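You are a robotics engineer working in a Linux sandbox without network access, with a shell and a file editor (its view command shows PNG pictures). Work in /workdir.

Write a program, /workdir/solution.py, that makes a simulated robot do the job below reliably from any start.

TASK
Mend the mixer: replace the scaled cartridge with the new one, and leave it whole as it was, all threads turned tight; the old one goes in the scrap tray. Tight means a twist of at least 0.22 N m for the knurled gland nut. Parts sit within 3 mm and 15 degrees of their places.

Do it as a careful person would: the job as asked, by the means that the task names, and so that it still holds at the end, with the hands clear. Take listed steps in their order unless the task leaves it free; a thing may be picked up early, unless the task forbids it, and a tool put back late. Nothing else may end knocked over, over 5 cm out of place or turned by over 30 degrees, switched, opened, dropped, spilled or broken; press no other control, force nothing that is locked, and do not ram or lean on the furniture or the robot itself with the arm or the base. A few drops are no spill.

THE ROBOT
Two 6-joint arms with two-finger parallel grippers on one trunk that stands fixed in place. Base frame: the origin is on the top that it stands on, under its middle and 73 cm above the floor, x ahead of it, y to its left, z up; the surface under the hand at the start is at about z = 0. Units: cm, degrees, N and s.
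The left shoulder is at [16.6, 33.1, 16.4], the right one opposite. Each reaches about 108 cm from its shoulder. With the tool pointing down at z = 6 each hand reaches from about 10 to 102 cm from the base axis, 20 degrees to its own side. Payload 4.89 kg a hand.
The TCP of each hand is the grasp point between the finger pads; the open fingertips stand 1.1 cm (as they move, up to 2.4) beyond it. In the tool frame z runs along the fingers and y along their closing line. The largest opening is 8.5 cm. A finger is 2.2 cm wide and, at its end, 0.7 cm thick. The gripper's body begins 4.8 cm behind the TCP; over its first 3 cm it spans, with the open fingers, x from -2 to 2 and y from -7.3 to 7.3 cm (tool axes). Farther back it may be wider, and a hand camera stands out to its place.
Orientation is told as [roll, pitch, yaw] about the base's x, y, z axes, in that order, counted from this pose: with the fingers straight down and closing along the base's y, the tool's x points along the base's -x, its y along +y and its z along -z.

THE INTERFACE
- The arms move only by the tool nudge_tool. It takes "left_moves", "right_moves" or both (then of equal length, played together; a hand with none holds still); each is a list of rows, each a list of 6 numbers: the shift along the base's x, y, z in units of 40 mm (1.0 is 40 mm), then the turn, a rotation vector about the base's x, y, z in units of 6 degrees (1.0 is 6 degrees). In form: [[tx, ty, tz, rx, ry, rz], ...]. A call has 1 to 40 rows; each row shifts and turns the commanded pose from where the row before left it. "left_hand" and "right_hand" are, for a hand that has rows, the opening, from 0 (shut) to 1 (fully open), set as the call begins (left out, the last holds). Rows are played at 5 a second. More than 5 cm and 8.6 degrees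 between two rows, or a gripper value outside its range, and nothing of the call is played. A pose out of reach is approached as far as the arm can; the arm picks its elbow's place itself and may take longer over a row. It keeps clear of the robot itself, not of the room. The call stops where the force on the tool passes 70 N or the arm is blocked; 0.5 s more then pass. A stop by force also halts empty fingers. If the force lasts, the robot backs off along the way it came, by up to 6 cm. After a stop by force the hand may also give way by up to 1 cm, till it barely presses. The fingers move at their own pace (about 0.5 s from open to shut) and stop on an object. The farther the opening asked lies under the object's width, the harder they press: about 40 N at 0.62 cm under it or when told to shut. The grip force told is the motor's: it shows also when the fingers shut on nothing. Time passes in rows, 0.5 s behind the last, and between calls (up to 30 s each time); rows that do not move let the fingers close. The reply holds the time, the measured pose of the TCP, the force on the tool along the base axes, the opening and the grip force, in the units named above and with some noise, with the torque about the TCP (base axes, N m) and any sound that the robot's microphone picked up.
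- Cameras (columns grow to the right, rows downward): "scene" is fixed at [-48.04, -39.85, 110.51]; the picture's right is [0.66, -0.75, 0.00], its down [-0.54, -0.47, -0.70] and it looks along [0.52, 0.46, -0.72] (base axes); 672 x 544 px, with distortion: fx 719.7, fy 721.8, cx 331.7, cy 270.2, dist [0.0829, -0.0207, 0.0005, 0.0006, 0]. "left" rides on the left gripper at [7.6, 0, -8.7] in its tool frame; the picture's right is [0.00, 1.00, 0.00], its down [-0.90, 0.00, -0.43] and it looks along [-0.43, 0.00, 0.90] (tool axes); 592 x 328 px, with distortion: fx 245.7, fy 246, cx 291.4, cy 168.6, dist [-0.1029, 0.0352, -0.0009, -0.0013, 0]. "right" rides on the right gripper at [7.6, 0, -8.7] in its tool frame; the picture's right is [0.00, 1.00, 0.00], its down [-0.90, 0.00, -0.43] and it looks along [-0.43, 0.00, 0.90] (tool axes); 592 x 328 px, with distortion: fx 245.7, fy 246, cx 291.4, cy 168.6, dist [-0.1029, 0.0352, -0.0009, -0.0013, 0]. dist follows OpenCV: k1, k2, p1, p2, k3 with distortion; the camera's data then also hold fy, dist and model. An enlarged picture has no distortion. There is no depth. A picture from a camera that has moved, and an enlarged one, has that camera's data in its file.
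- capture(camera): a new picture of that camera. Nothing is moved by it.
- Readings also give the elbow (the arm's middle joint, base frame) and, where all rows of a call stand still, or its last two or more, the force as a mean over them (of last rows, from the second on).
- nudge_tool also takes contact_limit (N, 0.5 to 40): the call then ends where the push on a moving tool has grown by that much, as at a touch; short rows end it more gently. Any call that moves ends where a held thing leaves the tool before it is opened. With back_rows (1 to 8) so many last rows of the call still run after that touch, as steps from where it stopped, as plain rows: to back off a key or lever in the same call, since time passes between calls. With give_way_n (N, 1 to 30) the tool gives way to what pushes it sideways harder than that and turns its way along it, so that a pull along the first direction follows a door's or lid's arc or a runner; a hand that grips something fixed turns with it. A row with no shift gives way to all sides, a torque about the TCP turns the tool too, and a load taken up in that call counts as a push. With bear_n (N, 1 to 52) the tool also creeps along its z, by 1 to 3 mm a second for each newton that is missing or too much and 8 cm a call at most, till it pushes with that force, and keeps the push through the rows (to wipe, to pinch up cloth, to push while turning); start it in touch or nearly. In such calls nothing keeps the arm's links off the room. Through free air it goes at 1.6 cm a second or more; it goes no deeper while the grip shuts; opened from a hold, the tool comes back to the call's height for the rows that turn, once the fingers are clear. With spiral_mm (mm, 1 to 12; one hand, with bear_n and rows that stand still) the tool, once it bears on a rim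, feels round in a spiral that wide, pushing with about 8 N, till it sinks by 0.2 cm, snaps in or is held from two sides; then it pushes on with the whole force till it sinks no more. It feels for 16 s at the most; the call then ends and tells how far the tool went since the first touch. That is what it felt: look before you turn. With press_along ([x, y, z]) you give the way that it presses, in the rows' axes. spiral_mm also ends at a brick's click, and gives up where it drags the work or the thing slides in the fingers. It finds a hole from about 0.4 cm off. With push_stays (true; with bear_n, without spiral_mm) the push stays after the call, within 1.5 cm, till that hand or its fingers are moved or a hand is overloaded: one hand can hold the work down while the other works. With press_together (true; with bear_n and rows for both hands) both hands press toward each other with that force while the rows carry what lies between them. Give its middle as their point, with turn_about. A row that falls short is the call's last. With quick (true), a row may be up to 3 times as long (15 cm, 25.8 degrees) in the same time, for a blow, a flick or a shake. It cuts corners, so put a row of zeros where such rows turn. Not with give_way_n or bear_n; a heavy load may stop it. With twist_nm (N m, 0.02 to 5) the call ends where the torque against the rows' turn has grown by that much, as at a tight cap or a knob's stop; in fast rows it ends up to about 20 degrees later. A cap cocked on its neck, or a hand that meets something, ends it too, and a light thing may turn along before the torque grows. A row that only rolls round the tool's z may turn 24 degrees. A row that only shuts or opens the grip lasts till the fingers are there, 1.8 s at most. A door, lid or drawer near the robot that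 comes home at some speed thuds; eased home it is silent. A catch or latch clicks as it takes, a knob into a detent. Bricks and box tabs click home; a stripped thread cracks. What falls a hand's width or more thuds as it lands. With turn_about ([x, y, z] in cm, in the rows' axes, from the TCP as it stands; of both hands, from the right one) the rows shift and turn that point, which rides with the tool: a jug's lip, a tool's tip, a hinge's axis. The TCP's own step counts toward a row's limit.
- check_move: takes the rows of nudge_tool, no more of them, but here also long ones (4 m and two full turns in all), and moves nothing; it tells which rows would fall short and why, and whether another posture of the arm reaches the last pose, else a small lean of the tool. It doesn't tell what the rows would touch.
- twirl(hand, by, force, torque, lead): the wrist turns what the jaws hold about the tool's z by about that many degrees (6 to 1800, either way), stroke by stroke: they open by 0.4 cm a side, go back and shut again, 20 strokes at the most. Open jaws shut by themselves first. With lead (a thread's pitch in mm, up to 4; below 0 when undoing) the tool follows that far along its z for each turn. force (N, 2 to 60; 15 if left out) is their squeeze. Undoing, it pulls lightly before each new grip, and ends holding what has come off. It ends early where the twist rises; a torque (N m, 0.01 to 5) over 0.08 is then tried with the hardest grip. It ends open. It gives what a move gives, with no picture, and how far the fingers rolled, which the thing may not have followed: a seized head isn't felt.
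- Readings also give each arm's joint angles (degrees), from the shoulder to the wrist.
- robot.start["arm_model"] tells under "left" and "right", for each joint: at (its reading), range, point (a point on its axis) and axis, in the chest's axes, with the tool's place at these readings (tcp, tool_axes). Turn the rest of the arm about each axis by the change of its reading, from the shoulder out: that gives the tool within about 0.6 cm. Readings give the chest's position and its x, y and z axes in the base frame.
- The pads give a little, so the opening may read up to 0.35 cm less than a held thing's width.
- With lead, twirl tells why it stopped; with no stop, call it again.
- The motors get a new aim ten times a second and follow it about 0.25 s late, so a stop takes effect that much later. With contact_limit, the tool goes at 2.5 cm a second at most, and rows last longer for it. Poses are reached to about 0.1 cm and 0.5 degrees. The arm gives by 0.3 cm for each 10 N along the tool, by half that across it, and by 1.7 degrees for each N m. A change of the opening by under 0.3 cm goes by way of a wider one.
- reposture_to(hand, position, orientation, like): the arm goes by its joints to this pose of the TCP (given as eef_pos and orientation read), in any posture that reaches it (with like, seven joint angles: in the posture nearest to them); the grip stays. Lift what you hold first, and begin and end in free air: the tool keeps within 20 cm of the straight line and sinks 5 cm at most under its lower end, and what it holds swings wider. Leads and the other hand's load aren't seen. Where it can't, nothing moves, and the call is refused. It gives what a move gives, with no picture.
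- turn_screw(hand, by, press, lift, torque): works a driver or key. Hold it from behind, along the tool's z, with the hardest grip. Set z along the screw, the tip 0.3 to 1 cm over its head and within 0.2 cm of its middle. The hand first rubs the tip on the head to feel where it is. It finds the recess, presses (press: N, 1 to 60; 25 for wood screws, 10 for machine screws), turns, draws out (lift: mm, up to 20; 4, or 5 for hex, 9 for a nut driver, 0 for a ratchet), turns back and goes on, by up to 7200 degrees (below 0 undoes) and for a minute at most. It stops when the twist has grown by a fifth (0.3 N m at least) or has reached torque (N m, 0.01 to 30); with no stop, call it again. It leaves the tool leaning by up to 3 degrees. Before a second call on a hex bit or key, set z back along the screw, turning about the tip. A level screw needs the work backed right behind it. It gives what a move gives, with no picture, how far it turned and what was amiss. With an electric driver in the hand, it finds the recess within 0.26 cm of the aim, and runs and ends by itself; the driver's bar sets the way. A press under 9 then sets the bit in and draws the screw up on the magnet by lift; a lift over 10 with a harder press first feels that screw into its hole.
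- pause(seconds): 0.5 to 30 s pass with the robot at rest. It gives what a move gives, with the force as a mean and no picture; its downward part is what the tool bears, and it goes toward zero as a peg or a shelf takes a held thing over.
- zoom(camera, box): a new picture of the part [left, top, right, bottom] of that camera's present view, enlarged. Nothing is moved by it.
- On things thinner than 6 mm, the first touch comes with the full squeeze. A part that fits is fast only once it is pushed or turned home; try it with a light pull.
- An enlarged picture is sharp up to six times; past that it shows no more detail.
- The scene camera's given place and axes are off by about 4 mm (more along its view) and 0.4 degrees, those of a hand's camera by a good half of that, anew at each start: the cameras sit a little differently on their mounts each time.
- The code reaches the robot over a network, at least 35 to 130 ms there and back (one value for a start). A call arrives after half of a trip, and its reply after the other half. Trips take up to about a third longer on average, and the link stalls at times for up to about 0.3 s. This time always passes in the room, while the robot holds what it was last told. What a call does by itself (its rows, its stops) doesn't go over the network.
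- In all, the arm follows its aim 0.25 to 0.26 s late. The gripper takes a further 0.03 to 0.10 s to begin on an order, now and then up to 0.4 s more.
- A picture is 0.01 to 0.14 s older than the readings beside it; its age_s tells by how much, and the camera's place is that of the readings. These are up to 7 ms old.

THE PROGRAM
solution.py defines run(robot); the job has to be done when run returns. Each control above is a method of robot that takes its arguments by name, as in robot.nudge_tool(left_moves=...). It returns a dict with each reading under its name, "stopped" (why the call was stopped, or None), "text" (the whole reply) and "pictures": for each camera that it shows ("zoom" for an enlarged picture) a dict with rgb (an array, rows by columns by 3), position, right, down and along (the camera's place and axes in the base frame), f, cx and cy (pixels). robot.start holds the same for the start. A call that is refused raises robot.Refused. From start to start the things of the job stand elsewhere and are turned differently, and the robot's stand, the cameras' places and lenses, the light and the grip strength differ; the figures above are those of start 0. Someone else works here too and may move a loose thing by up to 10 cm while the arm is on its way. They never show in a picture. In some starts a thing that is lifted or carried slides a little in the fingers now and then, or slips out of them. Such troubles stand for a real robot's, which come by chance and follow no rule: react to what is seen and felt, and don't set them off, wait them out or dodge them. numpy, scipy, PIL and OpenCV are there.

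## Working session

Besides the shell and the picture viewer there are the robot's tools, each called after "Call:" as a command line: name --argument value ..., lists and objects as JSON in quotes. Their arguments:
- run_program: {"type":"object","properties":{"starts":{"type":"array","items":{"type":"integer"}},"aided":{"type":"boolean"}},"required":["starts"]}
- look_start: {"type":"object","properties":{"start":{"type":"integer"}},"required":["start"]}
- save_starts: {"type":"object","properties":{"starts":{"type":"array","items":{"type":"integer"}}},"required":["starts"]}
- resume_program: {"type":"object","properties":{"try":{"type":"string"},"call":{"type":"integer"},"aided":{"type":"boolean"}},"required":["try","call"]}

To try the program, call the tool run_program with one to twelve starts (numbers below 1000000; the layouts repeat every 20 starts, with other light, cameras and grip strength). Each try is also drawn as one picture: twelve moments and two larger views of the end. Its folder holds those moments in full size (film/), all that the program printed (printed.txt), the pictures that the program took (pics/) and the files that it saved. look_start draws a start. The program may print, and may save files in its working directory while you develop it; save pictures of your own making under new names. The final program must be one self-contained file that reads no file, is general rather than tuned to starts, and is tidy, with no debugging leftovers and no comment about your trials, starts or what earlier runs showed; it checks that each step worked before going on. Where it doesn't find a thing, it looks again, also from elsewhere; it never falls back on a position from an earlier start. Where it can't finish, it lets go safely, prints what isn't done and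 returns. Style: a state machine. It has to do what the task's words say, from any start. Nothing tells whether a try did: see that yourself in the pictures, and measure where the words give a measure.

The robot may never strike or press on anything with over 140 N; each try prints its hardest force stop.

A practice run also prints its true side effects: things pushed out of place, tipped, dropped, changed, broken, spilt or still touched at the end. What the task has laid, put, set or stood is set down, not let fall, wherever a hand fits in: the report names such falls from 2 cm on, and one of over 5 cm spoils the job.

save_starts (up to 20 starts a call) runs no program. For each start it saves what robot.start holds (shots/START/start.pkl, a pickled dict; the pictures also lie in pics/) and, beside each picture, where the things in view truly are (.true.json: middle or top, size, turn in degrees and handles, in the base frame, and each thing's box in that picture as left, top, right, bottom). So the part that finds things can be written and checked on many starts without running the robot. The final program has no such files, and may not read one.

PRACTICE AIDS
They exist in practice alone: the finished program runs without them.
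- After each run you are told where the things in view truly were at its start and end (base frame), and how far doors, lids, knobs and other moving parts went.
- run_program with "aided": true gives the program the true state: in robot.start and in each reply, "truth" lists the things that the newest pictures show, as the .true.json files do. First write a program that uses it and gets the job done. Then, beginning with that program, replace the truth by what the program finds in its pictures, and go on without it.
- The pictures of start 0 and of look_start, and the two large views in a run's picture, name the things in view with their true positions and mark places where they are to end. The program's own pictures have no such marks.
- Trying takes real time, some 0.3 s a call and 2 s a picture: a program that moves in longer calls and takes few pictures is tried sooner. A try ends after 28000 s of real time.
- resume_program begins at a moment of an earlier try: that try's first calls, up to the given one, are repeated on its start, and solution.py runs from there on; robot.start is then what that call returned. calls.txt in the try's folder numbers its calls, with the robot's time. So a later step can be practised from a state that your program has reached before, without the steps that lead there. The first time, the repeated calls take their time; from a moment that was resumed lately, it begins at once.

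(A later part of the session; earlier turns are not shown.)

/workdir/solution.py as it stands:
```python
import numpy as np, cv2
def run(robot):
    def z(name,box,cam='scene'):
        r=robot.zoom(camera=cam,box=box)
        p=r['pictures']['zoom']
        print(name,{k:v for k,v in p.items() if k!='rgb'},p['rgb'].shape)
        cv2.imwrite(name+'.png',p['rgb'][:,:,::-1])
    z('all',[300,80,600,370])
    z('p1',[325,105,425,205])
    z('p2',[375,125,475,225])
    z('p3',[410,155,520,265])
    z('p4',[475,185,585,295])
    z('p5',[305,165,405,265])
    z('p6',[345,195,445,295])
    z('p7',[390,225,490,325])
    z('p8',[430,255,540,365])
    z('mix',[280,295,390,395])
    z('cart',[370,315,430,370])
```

View /workdir/pics/a.png

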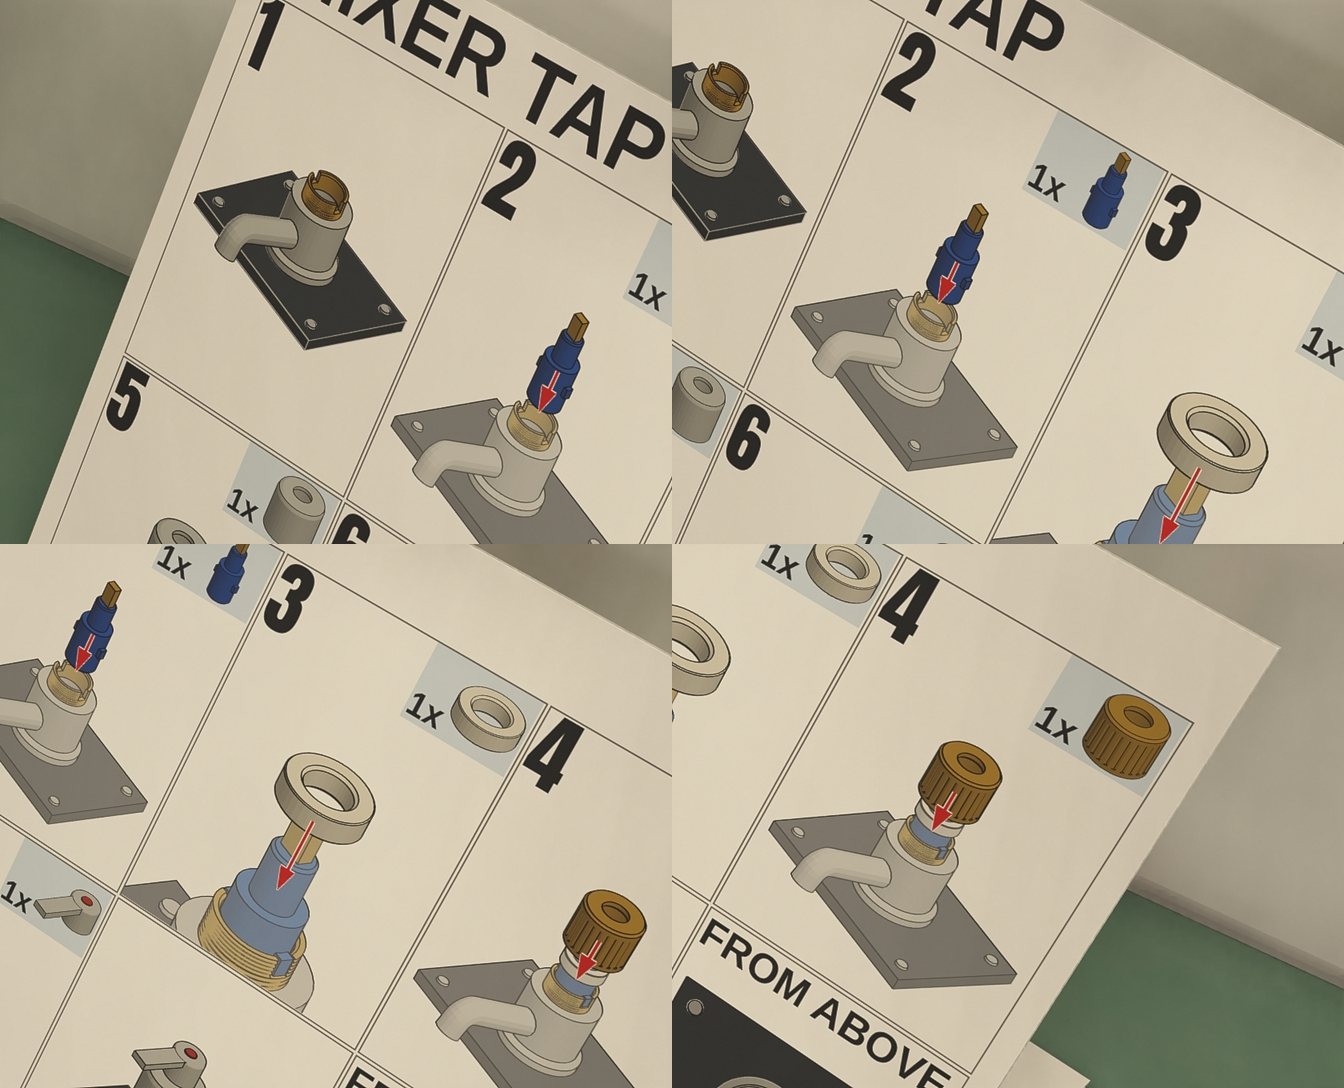

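View /workdir/pics/b.png

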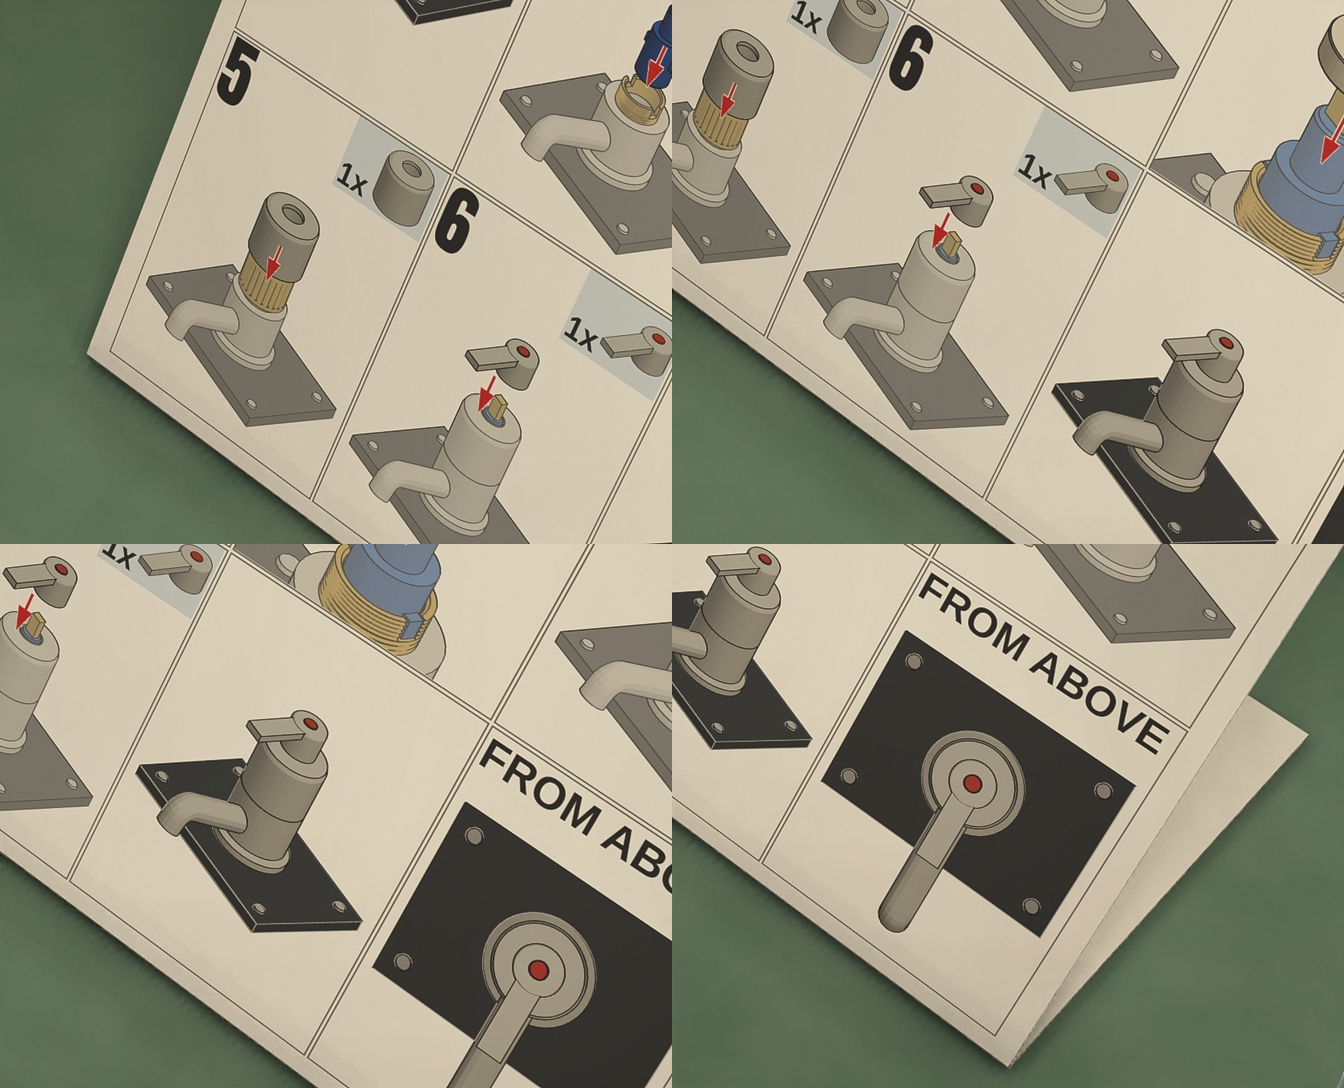

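View /workdir/pics/c.png

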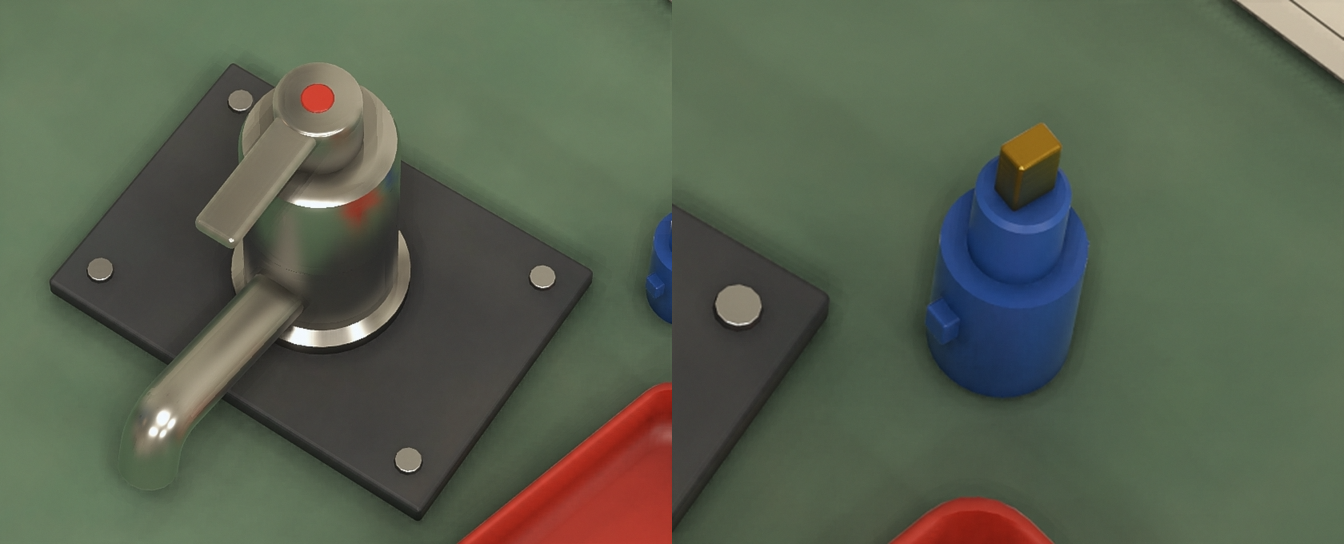

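View /workdir/runs/002_start1/film.png

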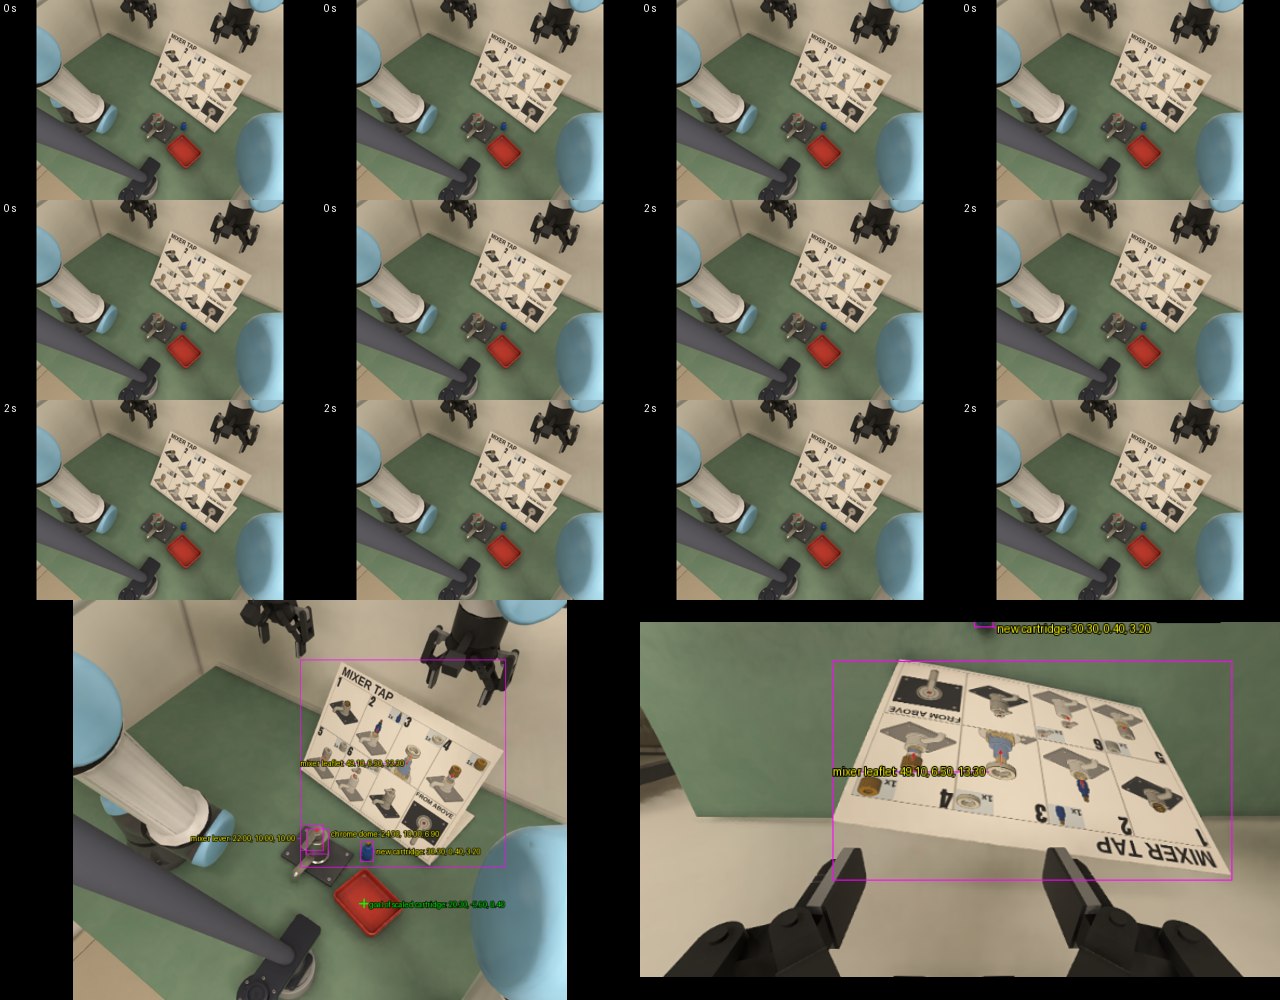

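```bash
cd /workdir; mkdir -p dev; cat > dev/base.py <<'E'
import numpy as np, cv2, json, pickle, time
from scipy.spatial.transform import Rotation as Rot
R0=np.diag([-1.,1,-1])
def ori2R(o): return Rot.from_euler('xyz',o,degrees=True).as_matrix()
class Dev:
    def __init__(s,robot):
        s.r=robot; s.last=robot.start; s.n=0
    def pose(s,h): return np.array(s.last[h+'_eef_pos'],float), ori2R(s.last[h+'_orientation'])
    def call(s,name,quiet=False,**k):
        r=getattr(s.r,name)(**k)
        if 'right_eef_pos' in r: s.last=r
        if not quiet:
            kk={a:b for a,b in k.items() if 'moves' not in a}
            print('>>',name,kk); s.show(r)
        return r
    def show(s,r,hands=('right',)):
        for l in r['text'].split('\n'):
            if l.startswith(('chest','left_elbow','right_elbow')) or (l.startswith('left_') and 'left' not in hands): continue
            print('   ',l)
    def rows(s,h,pos,ori,step=4.0,astep=8.0):
        p,R=s.pose(h)
        d=np.array(pos,float)-p
        Rt=ori2R(ori) if np.ndim(ori)==1 else ori
        rv=Rot.from_matrix(Rt@R.T).as_rotvec(degrees=True)
        n=int(max(1,np.ceil(np.linalg.norm(d)/step),np.ceil(np.linalg.norm(rv)/astep)))
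        return [list(d/n/4)+list(rv/n/6)]*n
    def go(s,h,pos,ori=(0,0,0),hand=None,step=4.0,quiet=False,**k):
        rows=s.rows(h,pos,ori,step)
        while rows:
            kw={h+'_moves':rows[:40]}; rows=rows[40:]
            if hand is not None: kw[h+'_hand']=hand
            r=s.call('nudge_tool',quiet=quiet,**kw,**k)
        return r
    def grip(s,h,w):
        return s.call('nudge_tool',**{h+'_moves':[[0]*6]*3,h+'_hand':w/8.5})
    def save(s,name,r,key):
        p=r['pictures'][key]
        cv2.imwrite(name+'.png',p['rgb'][:,:,::-1])
        q=dict(p); q['state']={k:v for k,v in s.last.items() if k not in('pictures','text','arm_model')}; q['truth']=r.get('truth')
        pickle.dump(q,open(name+'.pkl','wb'))
        return p
    def cap(s,cam,name):
        r=s.r.capture(camera=cam); return s.save(name,r,cam)
    def zoom(s,cam,box,name):
        r=s.r.zoom(camera=cam,box=[int(b) for b in box]); 
        if r.get('truth'): 
            for t in r['truth']: print('  truth',t)
        return s.save(name,r,'zoom')
    def zoom_at(s,cam,P,half,name):
        p=s.r.capture(camera=cam)['pictures'][cam]
        d=np.array(P)-p['position']; z=d@p['along']
        u=p['cx']+p['f']*(d@p['right'])/z; v=p['cy']+p['f']*(d@p['down'])/z
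        H,W=p['rgb'].shape[:2]
        a=half*p['f']/z; b=a*W/H
        return s.zoom(cam,[max(0,u-b),max(0,v-a),min(W,u+b),min(H,v+a)],name)
E
cat > dev/e1.py <<'E'
def run(robot):
    D=Dev(robot)
    print(robot.start.get('truth'))
    print([m for m in dir(robot) if not m.startswith('_')])
    M=np.array([24,10,0.])
    r=D.go('right',[30,-4,38]); print(r.keys(), r['pictures'].keys())
    D.go('right',[24,10,30])
    D.cap('right','h30')
    D.go('right',[24,10,20])
    D.cap('right','h20')
    D.zoom_at('right',[24,10,8],6,'z20')
    D.go('right',[24,10,14])
    D.cap('right','h14')
    D.zoom_at('right',[24,10,10],4,'z14')
    D.go('right',[24,10,25])
    for tgt in ([9.9,2.1,4],[9.2,16.3,4],[10.5,.4,4],[30,32.4,4],[24,-29.6,4],[12.4,-7.9,4],[44.9,18,4]):
        for yaw in (0,45,90,135,180,-45,-90,-135):
            p,R=D.pose('right')
            rows=[[0,0,0,0,0,yaw/6],list((np.array(tgt)+[0,0,21]-p)/4)+[0,0,0],[0,0,-21/4,0,0,0]]
            try:
                r=robot.check_move(right_moves=rows)
                print(tgt,yaw,r['text'][:400] if yaw or tgt[0]!=9.9 else r)
            except Exception as e: print('ref',e)
E
cat dev/base.py dev/e1.py > solution.py
```

```text
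(no output)
```

Call:
run_program --starts '[1]' --aided true

```text
start 1: the program ran to its end; ended at 13 s after 68 calls; force stops 0; side effects: none; picture: runs/003_start1/film.png
truly, at the start (base frame, cm): new cartridge middle [30.3, 0.4, 3.2], turned -23.0 degrees; mixer lever middle [22.0, 10.0, 10.0], turned -90.0 degrees; chrome dome middle [24.0, 10.0, 6.9], turned -90.0 degrees; scrap tray top [20.3, -5.6, 0.4], turned -105.0 degrees; mixer leaflet middle [49.1, 6.5, 13.3], turned -100.0 degrees
truly, at the end (base frame, cm): new cartridge middle [30.3, 0.4, 3.2], turned -23.0 degrees; mixer lever middle [22.0, 10.0, 10.0], turned -90.0 degrees; chrome dome middle [24.0, 10.0, 6.9], turned -90.0 degrees; scrap tray top [20.3, -5.6, 0.4], turned -105.0 degrees; scrap tray middle [20.3, -5.6, 1.3], turned -105.0 degrees; mixer leaflet middle [49.1, 6.5, 13.3], turned -100.0 degrees
.0] degrees about the base axes)
[24, -29.6, 4] 90 right hand would fall short: row 3 (row 3: the arm would meet the robot's body; short by 1.8 cm and 0.0 degrees; no clear posture reaches the last pose from here; it does with the tool turned by [0.0, -15.0, 0.0] degrees about the base axes)
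[24, -29.6, 4] 135 right hand would fall short: row 3 (row 3: the arm would meet the robot's body; short by 2.0 cm and 0.0 degrees; no clear posture reaches the last pose from here; it does with the tool turned by [0.0, -15.0, 0.0] degrees about the base axes)
[24, -29.6, 4] 180 right hand would fall short: row 2, 3 (row 2: joint 6 at its end (1 is at the shoulder); short by 2.5 cm and 0.0 degrees; another posture of the arm reaches the last pose)
[24, -29.6, 4] -45 right hand would fall short: row 3 (row 3: the arm would meet the robot's body; short by 2.0 cm and 0.0 degrees; no clear posture reaches the last pose from here; it does with the tool turned by [-11.0, 11.0, 0.0] degrees about the base axes)
[24, -29.6, 4] -90 right hand would fall short: row 3 (row 3: the arm would meet the robot's body; short by 2.0 cm and 0.0 degrees; no clear posture reaches the last pose from here; it does with the tool turned by [0.0, 15.0, 0.0] degrees about the base axes)
[24, -29.6, 4] -135 right hand would fall short: row 1, 2, 3 (row 1: joint 6 at its end (1 is at the shoulder); short by 0.2 cm and 16.0 degrees; no clear posture reaches the last pose from here; it does with the tool turned by [11.0, 11.0, 0.0] degrees about the base axes)
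[12.4, -7.9, 4] 0 every row is in reach
[12.4, -7.9, 4] 45 every row is in reach
[12.4, -7.9, 4] 90 every row is in reach
[12.4, -7.9, 4] 135 every row is in reach
[12.4, -7.9, 4] 180 every row is in reach
[12.4, -7.9, 4] -45 every row is in reach
[12.4, -7.9, 4] -90 every row is in reach
[12.4, -7.9, 4] -135 right hand would fall short: row 1, 2, 3 (row 1: joint 6 at its end (1 is at the shoulder); short by 0.2 cm and 16.0 degrees; another posture of the arm reaches the last pose)
[44.9, 18, 4] 0 every row is in reach
[44.9, 18, 4] 45 every row is in reach
[44.9, 18, 4] 90 every row is in reach
[44.9, 18, 4] 135 every row is in reach
[44.9, 18, 4] 180 every row is in reach
[44.9, 18, 4] -45 every row is in reach
[44.9, 18, 4] -90 every row is in reach
[44.9, 18, 4] -135 right hand would fall short: row 1, 2, 3 (row 1: joint 6 at its end (1 is at the shoulder); short by 0.2 cm and 16.0 degrees; another posture of the arm reaches the last pose)
```

```bash
cd /workdir; cut -c1-330 runs/003_start1/printed.txt | grep -v 'truth' | head -130; python3 -c "
import cv2,numpy as np,glob
d='runs/003_start1/'
f=lambda n: cv2.imread(d+n+'.png')
print([f(n).shape for n in ['h30','h20','h14','z20','z14']])
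cv2.imwrite('pics/a.png',np.vstack([np.hstack([f('h30'),f('h20')]),np.hstack([f('h14'),f('z20')]),np.hstack([f('z14'),f('z14')*0])]))
"
```

```text
[{'name': 'new cartridge', 'centre': [30.3, 0.4, 3.2], 'size': [3.1, 2.5, 6.4], 'yaw': -23.0, 'tilt': 0, 'foot_top_z': [0.0, 6.4]}, {'name': 'mixer lever', 'centre': [22.0, 10.0, 10.0], 'size': [2.6, 6.5, 2.1], 'yaw': -90.0, 'tilt': 2, 'foot_top_z': [8.8, 11.2]}, {'name': 'chrome dome', 'centre': [24.0, 10.0, 6.9], 'size': [4.7,
['Refused', 'start']
>> nudge_tool {}
    t: 1.8
    right_eef_pos: [30.08, -4.23, 38.1]
    right_orientation: [0.0, -0.1, 0.0]
    right_contact_force: [0.7, 0.2, -0.4]
    right_ft_torque: [0.01, 0.01, 0.01]
    right_width: 8.53
    right_gripper_force: 0.1
    right_joint angles: [40.1, -8.5, 0.0, 92.9, 84.4, 90.0, 40.1]
    right joints allow a turn about the tool's z of: [130.0, -210.0]
dict_keys(['stopped', 'text', 't', 'left_eef_pos', 'left_orientation', 'left_contact_force', 'left_ft_torque', 'left_width', 'left_gripper_force', 'left_joint angles', 'left_elbow', 'right_eef_pos', 'right_orientation', 'right_contact_force', 'right_ft_torque', 'right_width', 'right_gripper_force', 'right_joint angles', 'right_e
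>> nudge_tool {}
    t: 3.4
    right_eef_pos: [23.85, 10.29, 29.81]
    right_orientation: [-0.2, -0.1, 0.0]
    right_contact_force: [0.2, -0.1, -0.6]
    right_ft_torque: [0.01, 0.0, 0.0]
    right_width: 8.53
    right_gripper_force: 0.0
    right_joint angles: [57.2, 6.4, 0.0, 90.3, 96.6, 90.2, 57.2]
    right joints allow a turn about the tool's z of: [110.0, -230.0]
>> nudge_tool {}
    t: 4.7
    right_eef_pos: [24.09, 10.01, 20.01]
    right_orientation: [0.0, 0.0, 0.0]
    right_contact_force: [0.3, 0.6, 0.6]
    right_ft_torque: [0.02, -0.01, 0.05]
    right_width: 8.53
    right_gripper_force: 0.1
    right_joint angles: [56.7, 9.3, 0.0, 101.8, 111.1, 90.0, 56.7]
    right joints allow a turn about the tool's z of: [110.0, -230.0]
>> nudge_tool {}
    t: 6.0
    right_eef_pos: [24.02, 10.13, 14.07]
    right_orientation: [0.0, 0.0, 0.0]
    right_contact_force: [1.0, 0.4, 0.0]
    right_ft_torque: [0.0, 0.01, -0.02]
    right_width: 8.53
    right_gripper_force: 0.1
    right_joint angles: [56.9, 13.0, 0.0, 106.9, 119.8, 90.0, 56.9]
    right joints allow a turn about the tool's z of: [110.0, -230.0]
>> nudge_tool {}
    t: 7.6
    right_eef_pos: [23.99, 9.83, 25.04]
    right_orientation: [0.1, -0.1, 0.0]
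    right_contact_force: [-0.5, -0.2, 0.2]
    right_ft_torque: [-0.01, -0.01, 0.0]
    right_width: 8.53
    right_gripper_force: 0.0
    right_joint angles: [56.7, 6.9, 0.0, 97.0, 104.0, 90.0, 56.7]
    right joints allow a turn about the tool's z of: [110.0, -230.0]
[9.9, 2.1, 4] 0 {'stopped': None, 'text': "right hand would fall short: row 3 (row 3: the arm would meet the robot's body; short by 1.8 cm and 0.0 degrees; no clear posture reaches the last pose from here; it does with the tool turned by [-15.0, 0.0, 0.0] degrees about the base axes)", 'right hand would fall short': "row 3 (row 
[9.9, 2.1, 4] 45 every row is in reach
[9.9, 2.1, 4] 90 right hand would fall short: row 3 (row 3: the arm would meet the robot's body; short by 2.2 cm and 0.0 degrees; no clear posture reaches the last pose from here; it does with the tool turned by [-21.0, 21.0, 0.0] degrees about the base axes)
[9.9, 2.1, 4] 135 every row is in reach
[9.9, 2.1, 4] 180 every row is in reach
[9.9, 2.1, 4] -45 every row is in reach
[9.9, 2.1, 4] -90 right hand would fall short: row 3 (row 3: the arm would meet the robot's body; short by 2.2 cm and 0.0 degrees; no clear posture reaches the last pose from here; it does with the tool turned by [0.0, 30.0, 0.0] degrees about the base axes)
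[9.9, 2.1, 4] -135 right hand would fall short: row 1, 2, 3 (row 1: joint 6 at its end (1 is at the shoulder); short by 0.2 cm and 16.0 degrees; another posture of the arm reaches the last pose)
[9.2, 16.3, 4] 0 right hand would fall short: row 2, 3 (row 2: the arm would meet the other arm; short by 1.5 cm and 0.0 degrees; no clear posture reaches the last pose from here; it does with the tool turned by [21.0, 21.0, 0.0] degrees about the base axes)
[9.2, 16.3, 4] 45 right hand would fall short: row 2, 3 (row 2: the arm would meet the other arm; short by 1.5 cm and 0.0 degrees; no clear posture reaches the last pose from here; it does with the tool turned by [11.0, 11.0, 0.0] degrees about the base axes)
[9.2, 16.3, 4] 90 right hand would fall short: row 3 (row 3: the arm would meet the other arm; short by 14.5 cm and 0.0 degrees; no clear posture reaches the last pose from here; it does with the tool turned by [11.0, 11.0, 0.0] degrees about the base axes)
[9.2, 16.3, 4] 135 right hand would fall short: row 3 (row 3: the arm would meet the other arm; short by 14.1 cm and 0.0 degrees; no clear posture reaches the last pose from here; it does with the tool turned by [11.0, 11.0, 0.0] degrees about the base axes)
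[9.2, 16.3, 4] 180 right hand would fall short: row 2, 3 (row 2: the arm would meet the other arm; short by 1.5 cm and 0.0 degrees; no clear posture reaches the last pose from here; it does with the tool turned by [30.0, 0.0, 0.0] degrees about the base axes)
[9.2, 16.3, 4] -45 right hand would fall short: row 2, 3 (row 2: the arm would meet the other arm; short by 1.7 cm and 0.0 degrees; no clear posture reaches the last pose from here; it does with the tool turned by [15.0, 0.0, 0.0] degrees about the base axes)
[9.2, 16.3, 4] -90 right hand would fall short: row 3 (row 3: the arm would meet the other arm; short by 17.9 cm and 0.0 degrees; no clear posture reaches the last pose from here; it does with the tool turned by [30.0, 0.0, 0.0] degrees about the base axes)
[9.2, 16.3, 4] -135 right hand would fall short: row 1, 2, 3 (row 1: joint 6 at its end (1 is at the shoulder); short by 0.2 cm and 16.0 degrees; no clear posture reaches the last pose from here; it does with the tool turned by [11.0, 11.0, 0.0] degrees about the base axes)
[10.5, 0.4, 4] 0 every row is in reach
[10.5, 0.4, 4] 45 every row is in reach
[10.5, 0.4, 4] 90 right hand would fall short: row 3 (row 3: the arm would meet the robot's body; short by 1.8 cm and 0.0 degrees; no clear posture reaches the last pose from here; it does with the tool turned by [-21.0, 21.0, 0.0] degrees about the base axes)
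[10.5, 0.4, 4] 135 every row is in reach
[10.5, 0.4, 4] 180 every row is in reach
[10.5, 0.4, 4] -45 every row is in reach
[10.5, 0.4, 4] -90 right hand would fall short: row 3 (row 3: the arm would meet the robot's body; short by 1.9 cm and 0.0 degrees; no clear posture reaches the last pose from here; it does with the tool turned by [0.0, 30.0, 0.0] degrees about the base axes)
[10.5, 0.4, 4] -135 right hand would fall short: row 1, 2, 3 (row 1: joint 6 at its end (1 is at the shoulder); short by 0.2 cm and 16.0 degrees; another posture of the arm reaches the last pose)
[30, 32.4, 4] 0 every row is in reach
[30, 32.4, 4] 45 every row is in reach
[30, 32.4, 4] 90 every row is in reach
[30, 32.4, 4] 135 every row is in reach
[30, 32.4, 4] 180 every row is in reach
[30, 32.4, 4] -45 every row is in reach
[30, 32.4, 4] -90 every row is in reach
[30, 32.4, 4] -135 right hand would fall short: row 1, 2, 3 (row 1: joint 6 at its end (1 is at the shoulder); short by 0.2 cm and 16.0 degrees; another posture of the arm reaches the last pose)
[24, -29.6, 4] 0 right hand would fall short: row 3 (row 3: the arm would meet the robot's body; short by 6.5 cm and 0.0 degrees; no clear posture reaches the last pose from here; it does with the tool turned by [-15.0, 0.0, 0.0] degrees about the base axes)
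[24, -29.6, 4] 45 right hand would fall short: row 3 (row 3: the arm would meet the robot's body; short by 1.9 cm and 0.0 degrees; no clear posture reaches the last pose from here; it does with the tool turned by [-15.0, 0.0, 0.0] degrees about the base axes)
[24, -29.6, 4] 90 right hand would fall short: row 3 (row 3: the arm would meet the robot's body; short by 1.8 cm and 0.0 degrees; no clear posture reaches the last pose from here; it does with the tool turned by [0.0, -15.0, 0.0] degrees about the base axes)
[24, -29.6, 4] 135 right hand would fall short: row 3 (row 3: the arm would meet the robot's body; short by 2.0 cm and 0.0 degrees; no clear posture reaches the last pose from here; it does with the tool turned by [0.0, -15.0, 0.0] degrees about the base axes)
[24, -29.6, 4] 180 right hand would fall short: row 2, 3 (row 2: joint 6 at its end (1 is at the shoulder); short by 2.5 cm and 0.0 degrees; another posture of the arm reaches the last pose)
[24, -29.6, 4] -45 right hand would fall short: row 3 (row 3: the arm would meet the robot's body; short by 2.0 cm and 0.0 degrees; no clear posture reaches the last pose from here; it does with the tool turned by [-11.0, 11.0, 0.0] degrees about the base axes)
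[24, -29.6, 4] -90 right hand would fall short: row 3 (row 3: the arm would meet the robot's body; short by 2.0 cm and 0.0 degrees; no clear posture reaches the last pose from here; it does with the tool turned by [0.0, 15.0, 0.0] degrees about the base axes)
[24, -29.6, 4] -135 right hand would fall short: row 1, 2, 3 (row 1: joint 6 at its end (1 is at the shoulder); short by 0.2 cm and 16.0 degrees; no clear posture reaches the last pose from here; it does with the tool turned by [11.0, 11.0, 0.0] degrees about the base axes)
[12.4, -7.9, 4] 0 every row is in reach
[12.4, -7.9, 4] 45 every row is in reach
[12.4, -7.9, 4] 90 every row is in reach
[12.4, -7.9, 4] 135 every row is in reach
[12.4, -7.9, 4] 180 every row is in reach
[12.4, -7.9, 4] -45 every row is in reach
[12.4, -7.9, 4] -90 every row is in reach
[12.4, -7.9, 4] -135 right hand would fall short: row 1, 2, 3 (row 1: joint 6 at its end (1 is at the shoulder); short by 0.2 cm and 16.0 degrees; another posture of the arm reaches the last pose)
[44.9, 18, 4] 0 every row is in reach
[44.9, 18, 4] 45 every row is in reach
[44.9, 18, 4] 90 every row is in reach
[44.9, 18, 4] 135 every row is in reach
[44.9, 18, 4] 180 every row is in reach
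[44.9, 18, 4] -45 every row is in reach
[44.9, 18, 4] -90 every row is in reach
[44.9, 18, 4] -135 right hand would fall short: row 1, 2, 3 (row 1: joint 6 at its end (1 is at the shoulder); short by 0.2 cm and 16.0 degrees; another posture of the arm reaches the last pose)
[(328, 592, 3), (328, 592, 3), (328, 592, 3), (328, 592, 3), (328, 592, 3)]
```

View /workdir/pics/a.png

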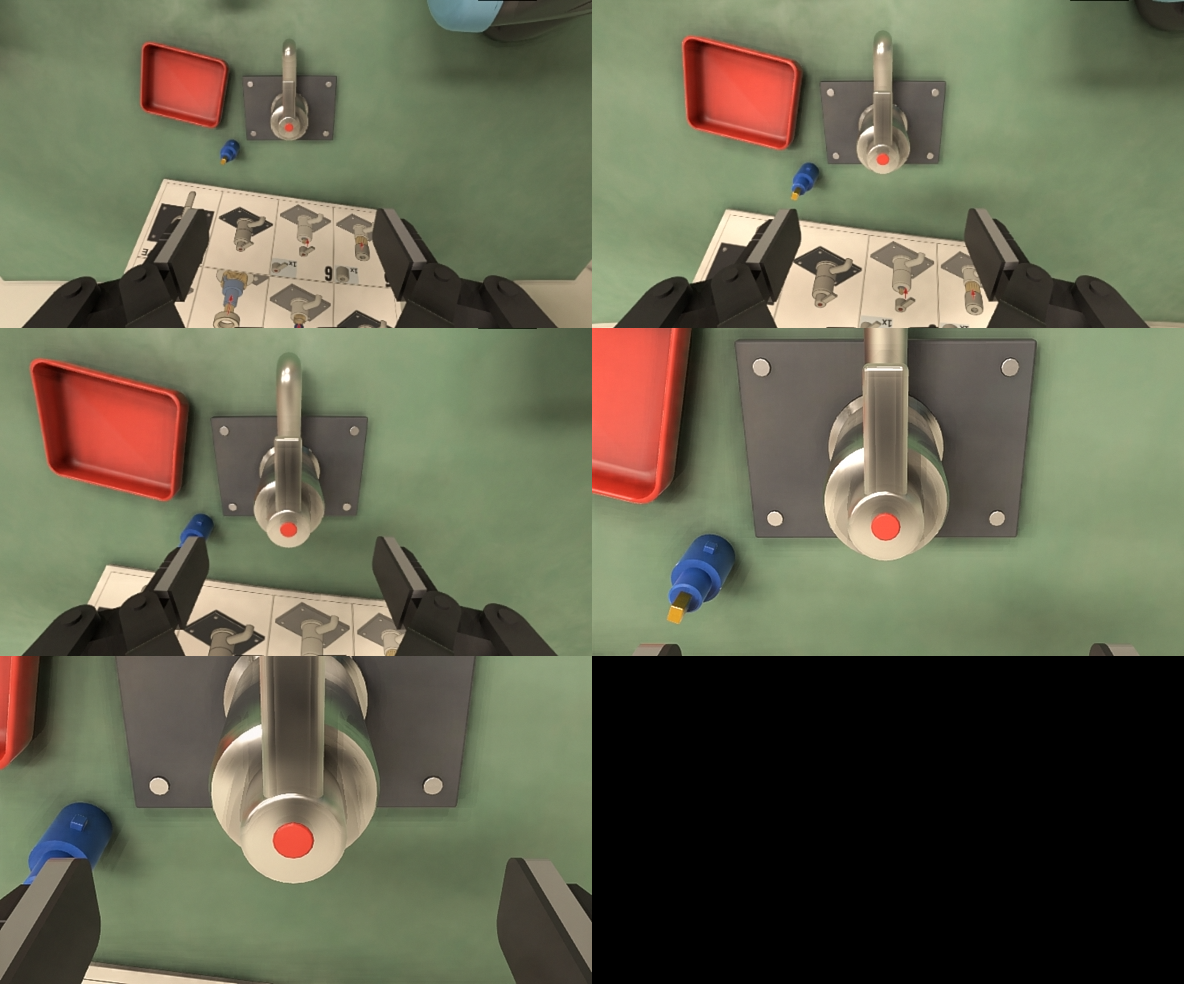

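```bash
cd /workdir; python3 - <<'E'
import re
s=open('dev/base.py').read()
s=s.replace("""    def show(s,r,hands=('right',)):
        for l in r['text'].split('\\n'):
            if l.startswith(('chest','left_elbow','right_elbow')) or (l.startswith('left_') and 'left' not in hands): continue
            print('   ',l)""","""    def show(s,r,hands=('right',)):
        out=[]
        for l in r['text'].split('\\n'):
            if l.startswith(('chest','left_elbow','right_elbow','right_joint','right joints','left joints')) or (l.startswith('left_') and 'left' not in hands): continue
            out.append(l.replace('right_','').replace('contact_force','F').replace('ft_torque','T').replace('orientation','o').replace('gripper_force','gf').replace('eef_pos','p'))
        print('   ',' | '.join(out))""")
s=s.replace("""            for t in r['truth']: print('  truth',t)""","""            for t in r['truth']:
                if 'centre' in t and 'leaf' not in t['name'] and 'tray' not in t['name']: print('  truth',list(t.values()))""")
open('dev/base.py','w').write(s)
E
cat > dev/e2.py <<'E'
def run(robot):
    D=Dev(robot)
    h='right'
    D.go(h,[30,-4,38]);D.go(h,[24,10,30])
    D.call('pause',seconds=0.5)
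    D.call('pause',seconds=1)
    D.go(h,[24,10,16],hand=0.55)
    D.go(h,[24,10,11.6],step=1)
    D.go(h,[24,10,11.6],step=1)
    D.cap(h,'a0')
    D.grip(h,2.0)
    D.zoom(h,[200,130,390,328],'a1')
    for i in range(8):
        D.call('nudge_tool',right_moves=[[0,0,.05,0,0,0]]+[[0]*6]*2)
    D.go(h,[24,10,18],step=1)
    D.zoom(h,[150,60,440,328],'a2')
    D.zoom('scene',[280,255,390,395],'a3')
    D.go(h,[24,24,18])
    D.go(h,[24,24,4])
    D.go(h,[24,24,2],step=.3,contact_limit=4)
    D.zoom('scene',[190,210,330,350],'a4')
    D.grip(h,4.0)
    D.go(h,[24,24,16])
    D.zoom('scene',[190,210,330,350],'a5')
    D.zoom_at(h,[23,24,1],5,'a6')
    D.go(h,[24,10,16],hand=0.8)
    D.zoom_at(h,[24,10,9],4,'a7')
    D.zoom('scene',[290,300,370,380],'a8')
E
cat dev/base.py dev/e2.py > solution.py
cat > dev/mont.py <<'E'
import sys,cv2,numpy as np,glob,os
d=sys.argv[1]; names=sys.argv[2:]
cols=int(os.environ.get('C',3)); W=int(os.environ.get('W',600)); H=int(os.environ.get('H',400))
ims=[]
for n in names:
  for f in sorted(glob.glob(os.path.join(d,n+'.png'))):
    im=cv2.imread(f); s=min(W/im.shape[1],H/im.shape[0]); im=cv2.resize(im,None,fx=s,fy=s,interpolation=cv2.INTER_AREA if s<1 else cv2.INTER_CUBIC)
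    c=np.zeros((H,W,3),np.uint8); c[:im.shape[0],:im.shape[1]]=im[:H,:W]
    cv2.putText(c,os.path.basename(f)[:-4],(4,14),0,.5,(0,255,255),1); ims.append(c)
while len(ims)%cols: ims.append(ims[0]*0)
cv2.imwrite(os.environ.get('O','/workdir/pics/a.png'),np.vstack([np.hstack(ims[i:i+cols]) for i in range(0,len(ims),cols)]))
E
```

```text
(no output)
```

Call:
run_program --starts '[1]' --aided true

```text
start 1: the program ran to its end; ended at 31 s after 34 calls; force stops 0; side effects: none; picture: runs/004_start1/film.png
truly, at the start (base frame, cm): new cartridge middle [30.3, 0.4, 3.2], turned -23.0 degrees; mixer lever middle [22.0, 10.0, 10.0], turned -90.0 degrees; chrome dome middle [24.0, 10.0, 6.9], turned -90.0 degrees; scrap tray top [20.3, -5.6, 0.4], turned -105.0 degrees; mixer leaflet middle [49.1, 6.5, 13.3], turned -100.0 degrees
truly, at the end (base frame, cm): new cartridge middle [30.3, 0.4, 3.2], turned -23.0 degrees; pressure ring middle [24.0, 10.0, 7.6], turned -90.0 degrees; mixer lever middle [31.4, 24.4, 1.1], turned -102.0 degrees; knurled gland nut middle [24.0, 10.0, 6.9], turned -90.0 degrees; chrome dome middle [24.0, 10.0, 6.9], turned -90.0 degrees; scaled cartridge middle [24.0, 10.0, 7.2], turned -90.0 degrees; scrap tray top [20.3, -5.6, 0.4], turned -105.0 degrees; scrap tray middle [20.3, -5.6, 1.3], turned -105.0 degrees; mixer leaflet middle [49.1, 6.5, 13.3], turned -100.0 degrees
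0.0, 0, [5.0, 8.9]]
  truth ['scaled cartridge', [24.0, 10.0, 7.2], [3.1, 2.5, 6.4], -90.0, 0, [4.0, 10.4]]
>> nudge_tool {'right_hand': 0.47058823529411764}
    t: 27.9 | p: [23.92, 23.78, 10.22] | o: [-0.1, 0.1, 0.0] | F: [0.7, 0.5, 0.2] | mean force: [-0.2, -0.2, -0.29] | T: [0.02, 0.02, -0.01] | width: 3.94 | gf: 0.0
>> nudge_tool {}
    t: 28.9 | p: [24.11, 24.13, 16.0] | o: [0.1, 0.0, 0.0] | F: [0.8, 0.6, -1.2] | T: [0.0, 0.02, 0.0] | width: 3.94 | gf: 0.1
  truth ['new cartridge', [30.3, 0.4, 3.2], [3.1, 2.5, 6.4], -23.0, 0, [0.0, 6.4]]
  truth ['pressure ring', [24.0, 10.0, 7.6], [2.9, 2.9, 0.8], -90.0, 0, [7.2, 8.0]]
  truth ['mixer lever', [31.4, 24.4, 1.1], [2.6, 6.5, 2.1], -102.0, 180, [0.0, 2.1]]
  truth ['knurled gland nut', [24.0, 10.0, 6.9], [4.0, 4.0, 3.0], -90.0, 0, [5.4, 8.4]]
  truth ['chrome dome', [24.0, 10.0, 6.9], [4.7, 4.7, 3.9], -90.0, 0, [5.0, 8.9]]
  truth ['scaled cartridge', [24.0, 10.0, 7.2], [3.1, 2.5, 6.4], -90.0, 0, [4.0, 10.4]]
  truth ['new cartridge', [30.3, 0.4, 3.2], [3.1, 2.5, 6.4], -23.0, 0, [0.0, 6.4]]
  truth ['mixer lever', [31.4, 24.4, 1.1], [2.6, 6.5, 2.1], -102.0, 180, [0.0, 2.1]]
  truth ['chrome dome', [24.0, 10.0, 6.9], [4.7, 4.7, 3.9], -90.0, 0, [5.0, 8.9]]
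  truth ['scaled cartridge', [24.0, 10.0, 7.2], [3.1, 2.5, 6.4], -90.0, 0, [4.0, 10.4]]
>> nudge_tool {'right_hand': 0.8}
    t: 30.7 | p: [23.98, 10.05, 15.63] | o: [0.3, 0.1, 0.0] | F: [0.5, -0.3, -0.6] | T: [0.0, -0.02, 0.01] | width: 6.89 | gf: 0.0
  truth ['new cartridge', [30.3, 0.4, 3.2], [3.1, 2.5, 6.4], -23.0, 0, [0.0, 6.4]]
  truth ['pressure ring', [24.0, 10.0, 7.6], [2.9, 2.9, 0.8], -90.0, 0, [7.2, 8.0]]
  truth ['mixer lever', [31.4, 24.4, 1.1], [2.6, 6.5, 2.1], -102.0, 180, [0.0, 2.1]]
  truth ['knurled gland nut', [24.0, 10.0, 6.9], [4.0, 4.0, 3.0], -90.0, 0, [5.4, 8.4]]
  truth ['chrome dome', [24.0, 10.0, 6.9], [4.7, 4.7, 3.9], -90.0, 0, [5.0, 8.9]]
  truth ['scaled cartridge', [24.0, 10.0, 7.2], [3.1, 2.5, 6.4], -90.0, 0, [4.0, 10.4]]
  truth ['new cartridge', [30.3, 0.4, 3.2], [3.1, 2.5, 6.4], -23.0, 0, [0.0, 6.4]]
  truth ['pressure ring', [24.0, 10.0, 7.6], [2.9, 2.9, 0.8], -90.0, 0, [7.2, 8.0]]
  truth ['mixer lever', [31.4, 24.4, 1.1], [2.6, 6.5, 2.1], -102.0, 180, [0.0, 2.1]]
  truth ['knurled gland nut', [24.0, 10.0, 6.9], [4.0, 4.0, 3.0], -90.0, 0, [5.4, 8.4]]
  truth ['chrome dome', [24.0, 10.0, 6.9], [4.7, 4.7, 3.9], -90.0, 0, [5.0, 8.9]]
  truth ['scaled cartridge', [24.0, 10.0, 7.2], [3.1, 2.5, 6.4], -90.0, 0, [4.0, 10.4]]
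```

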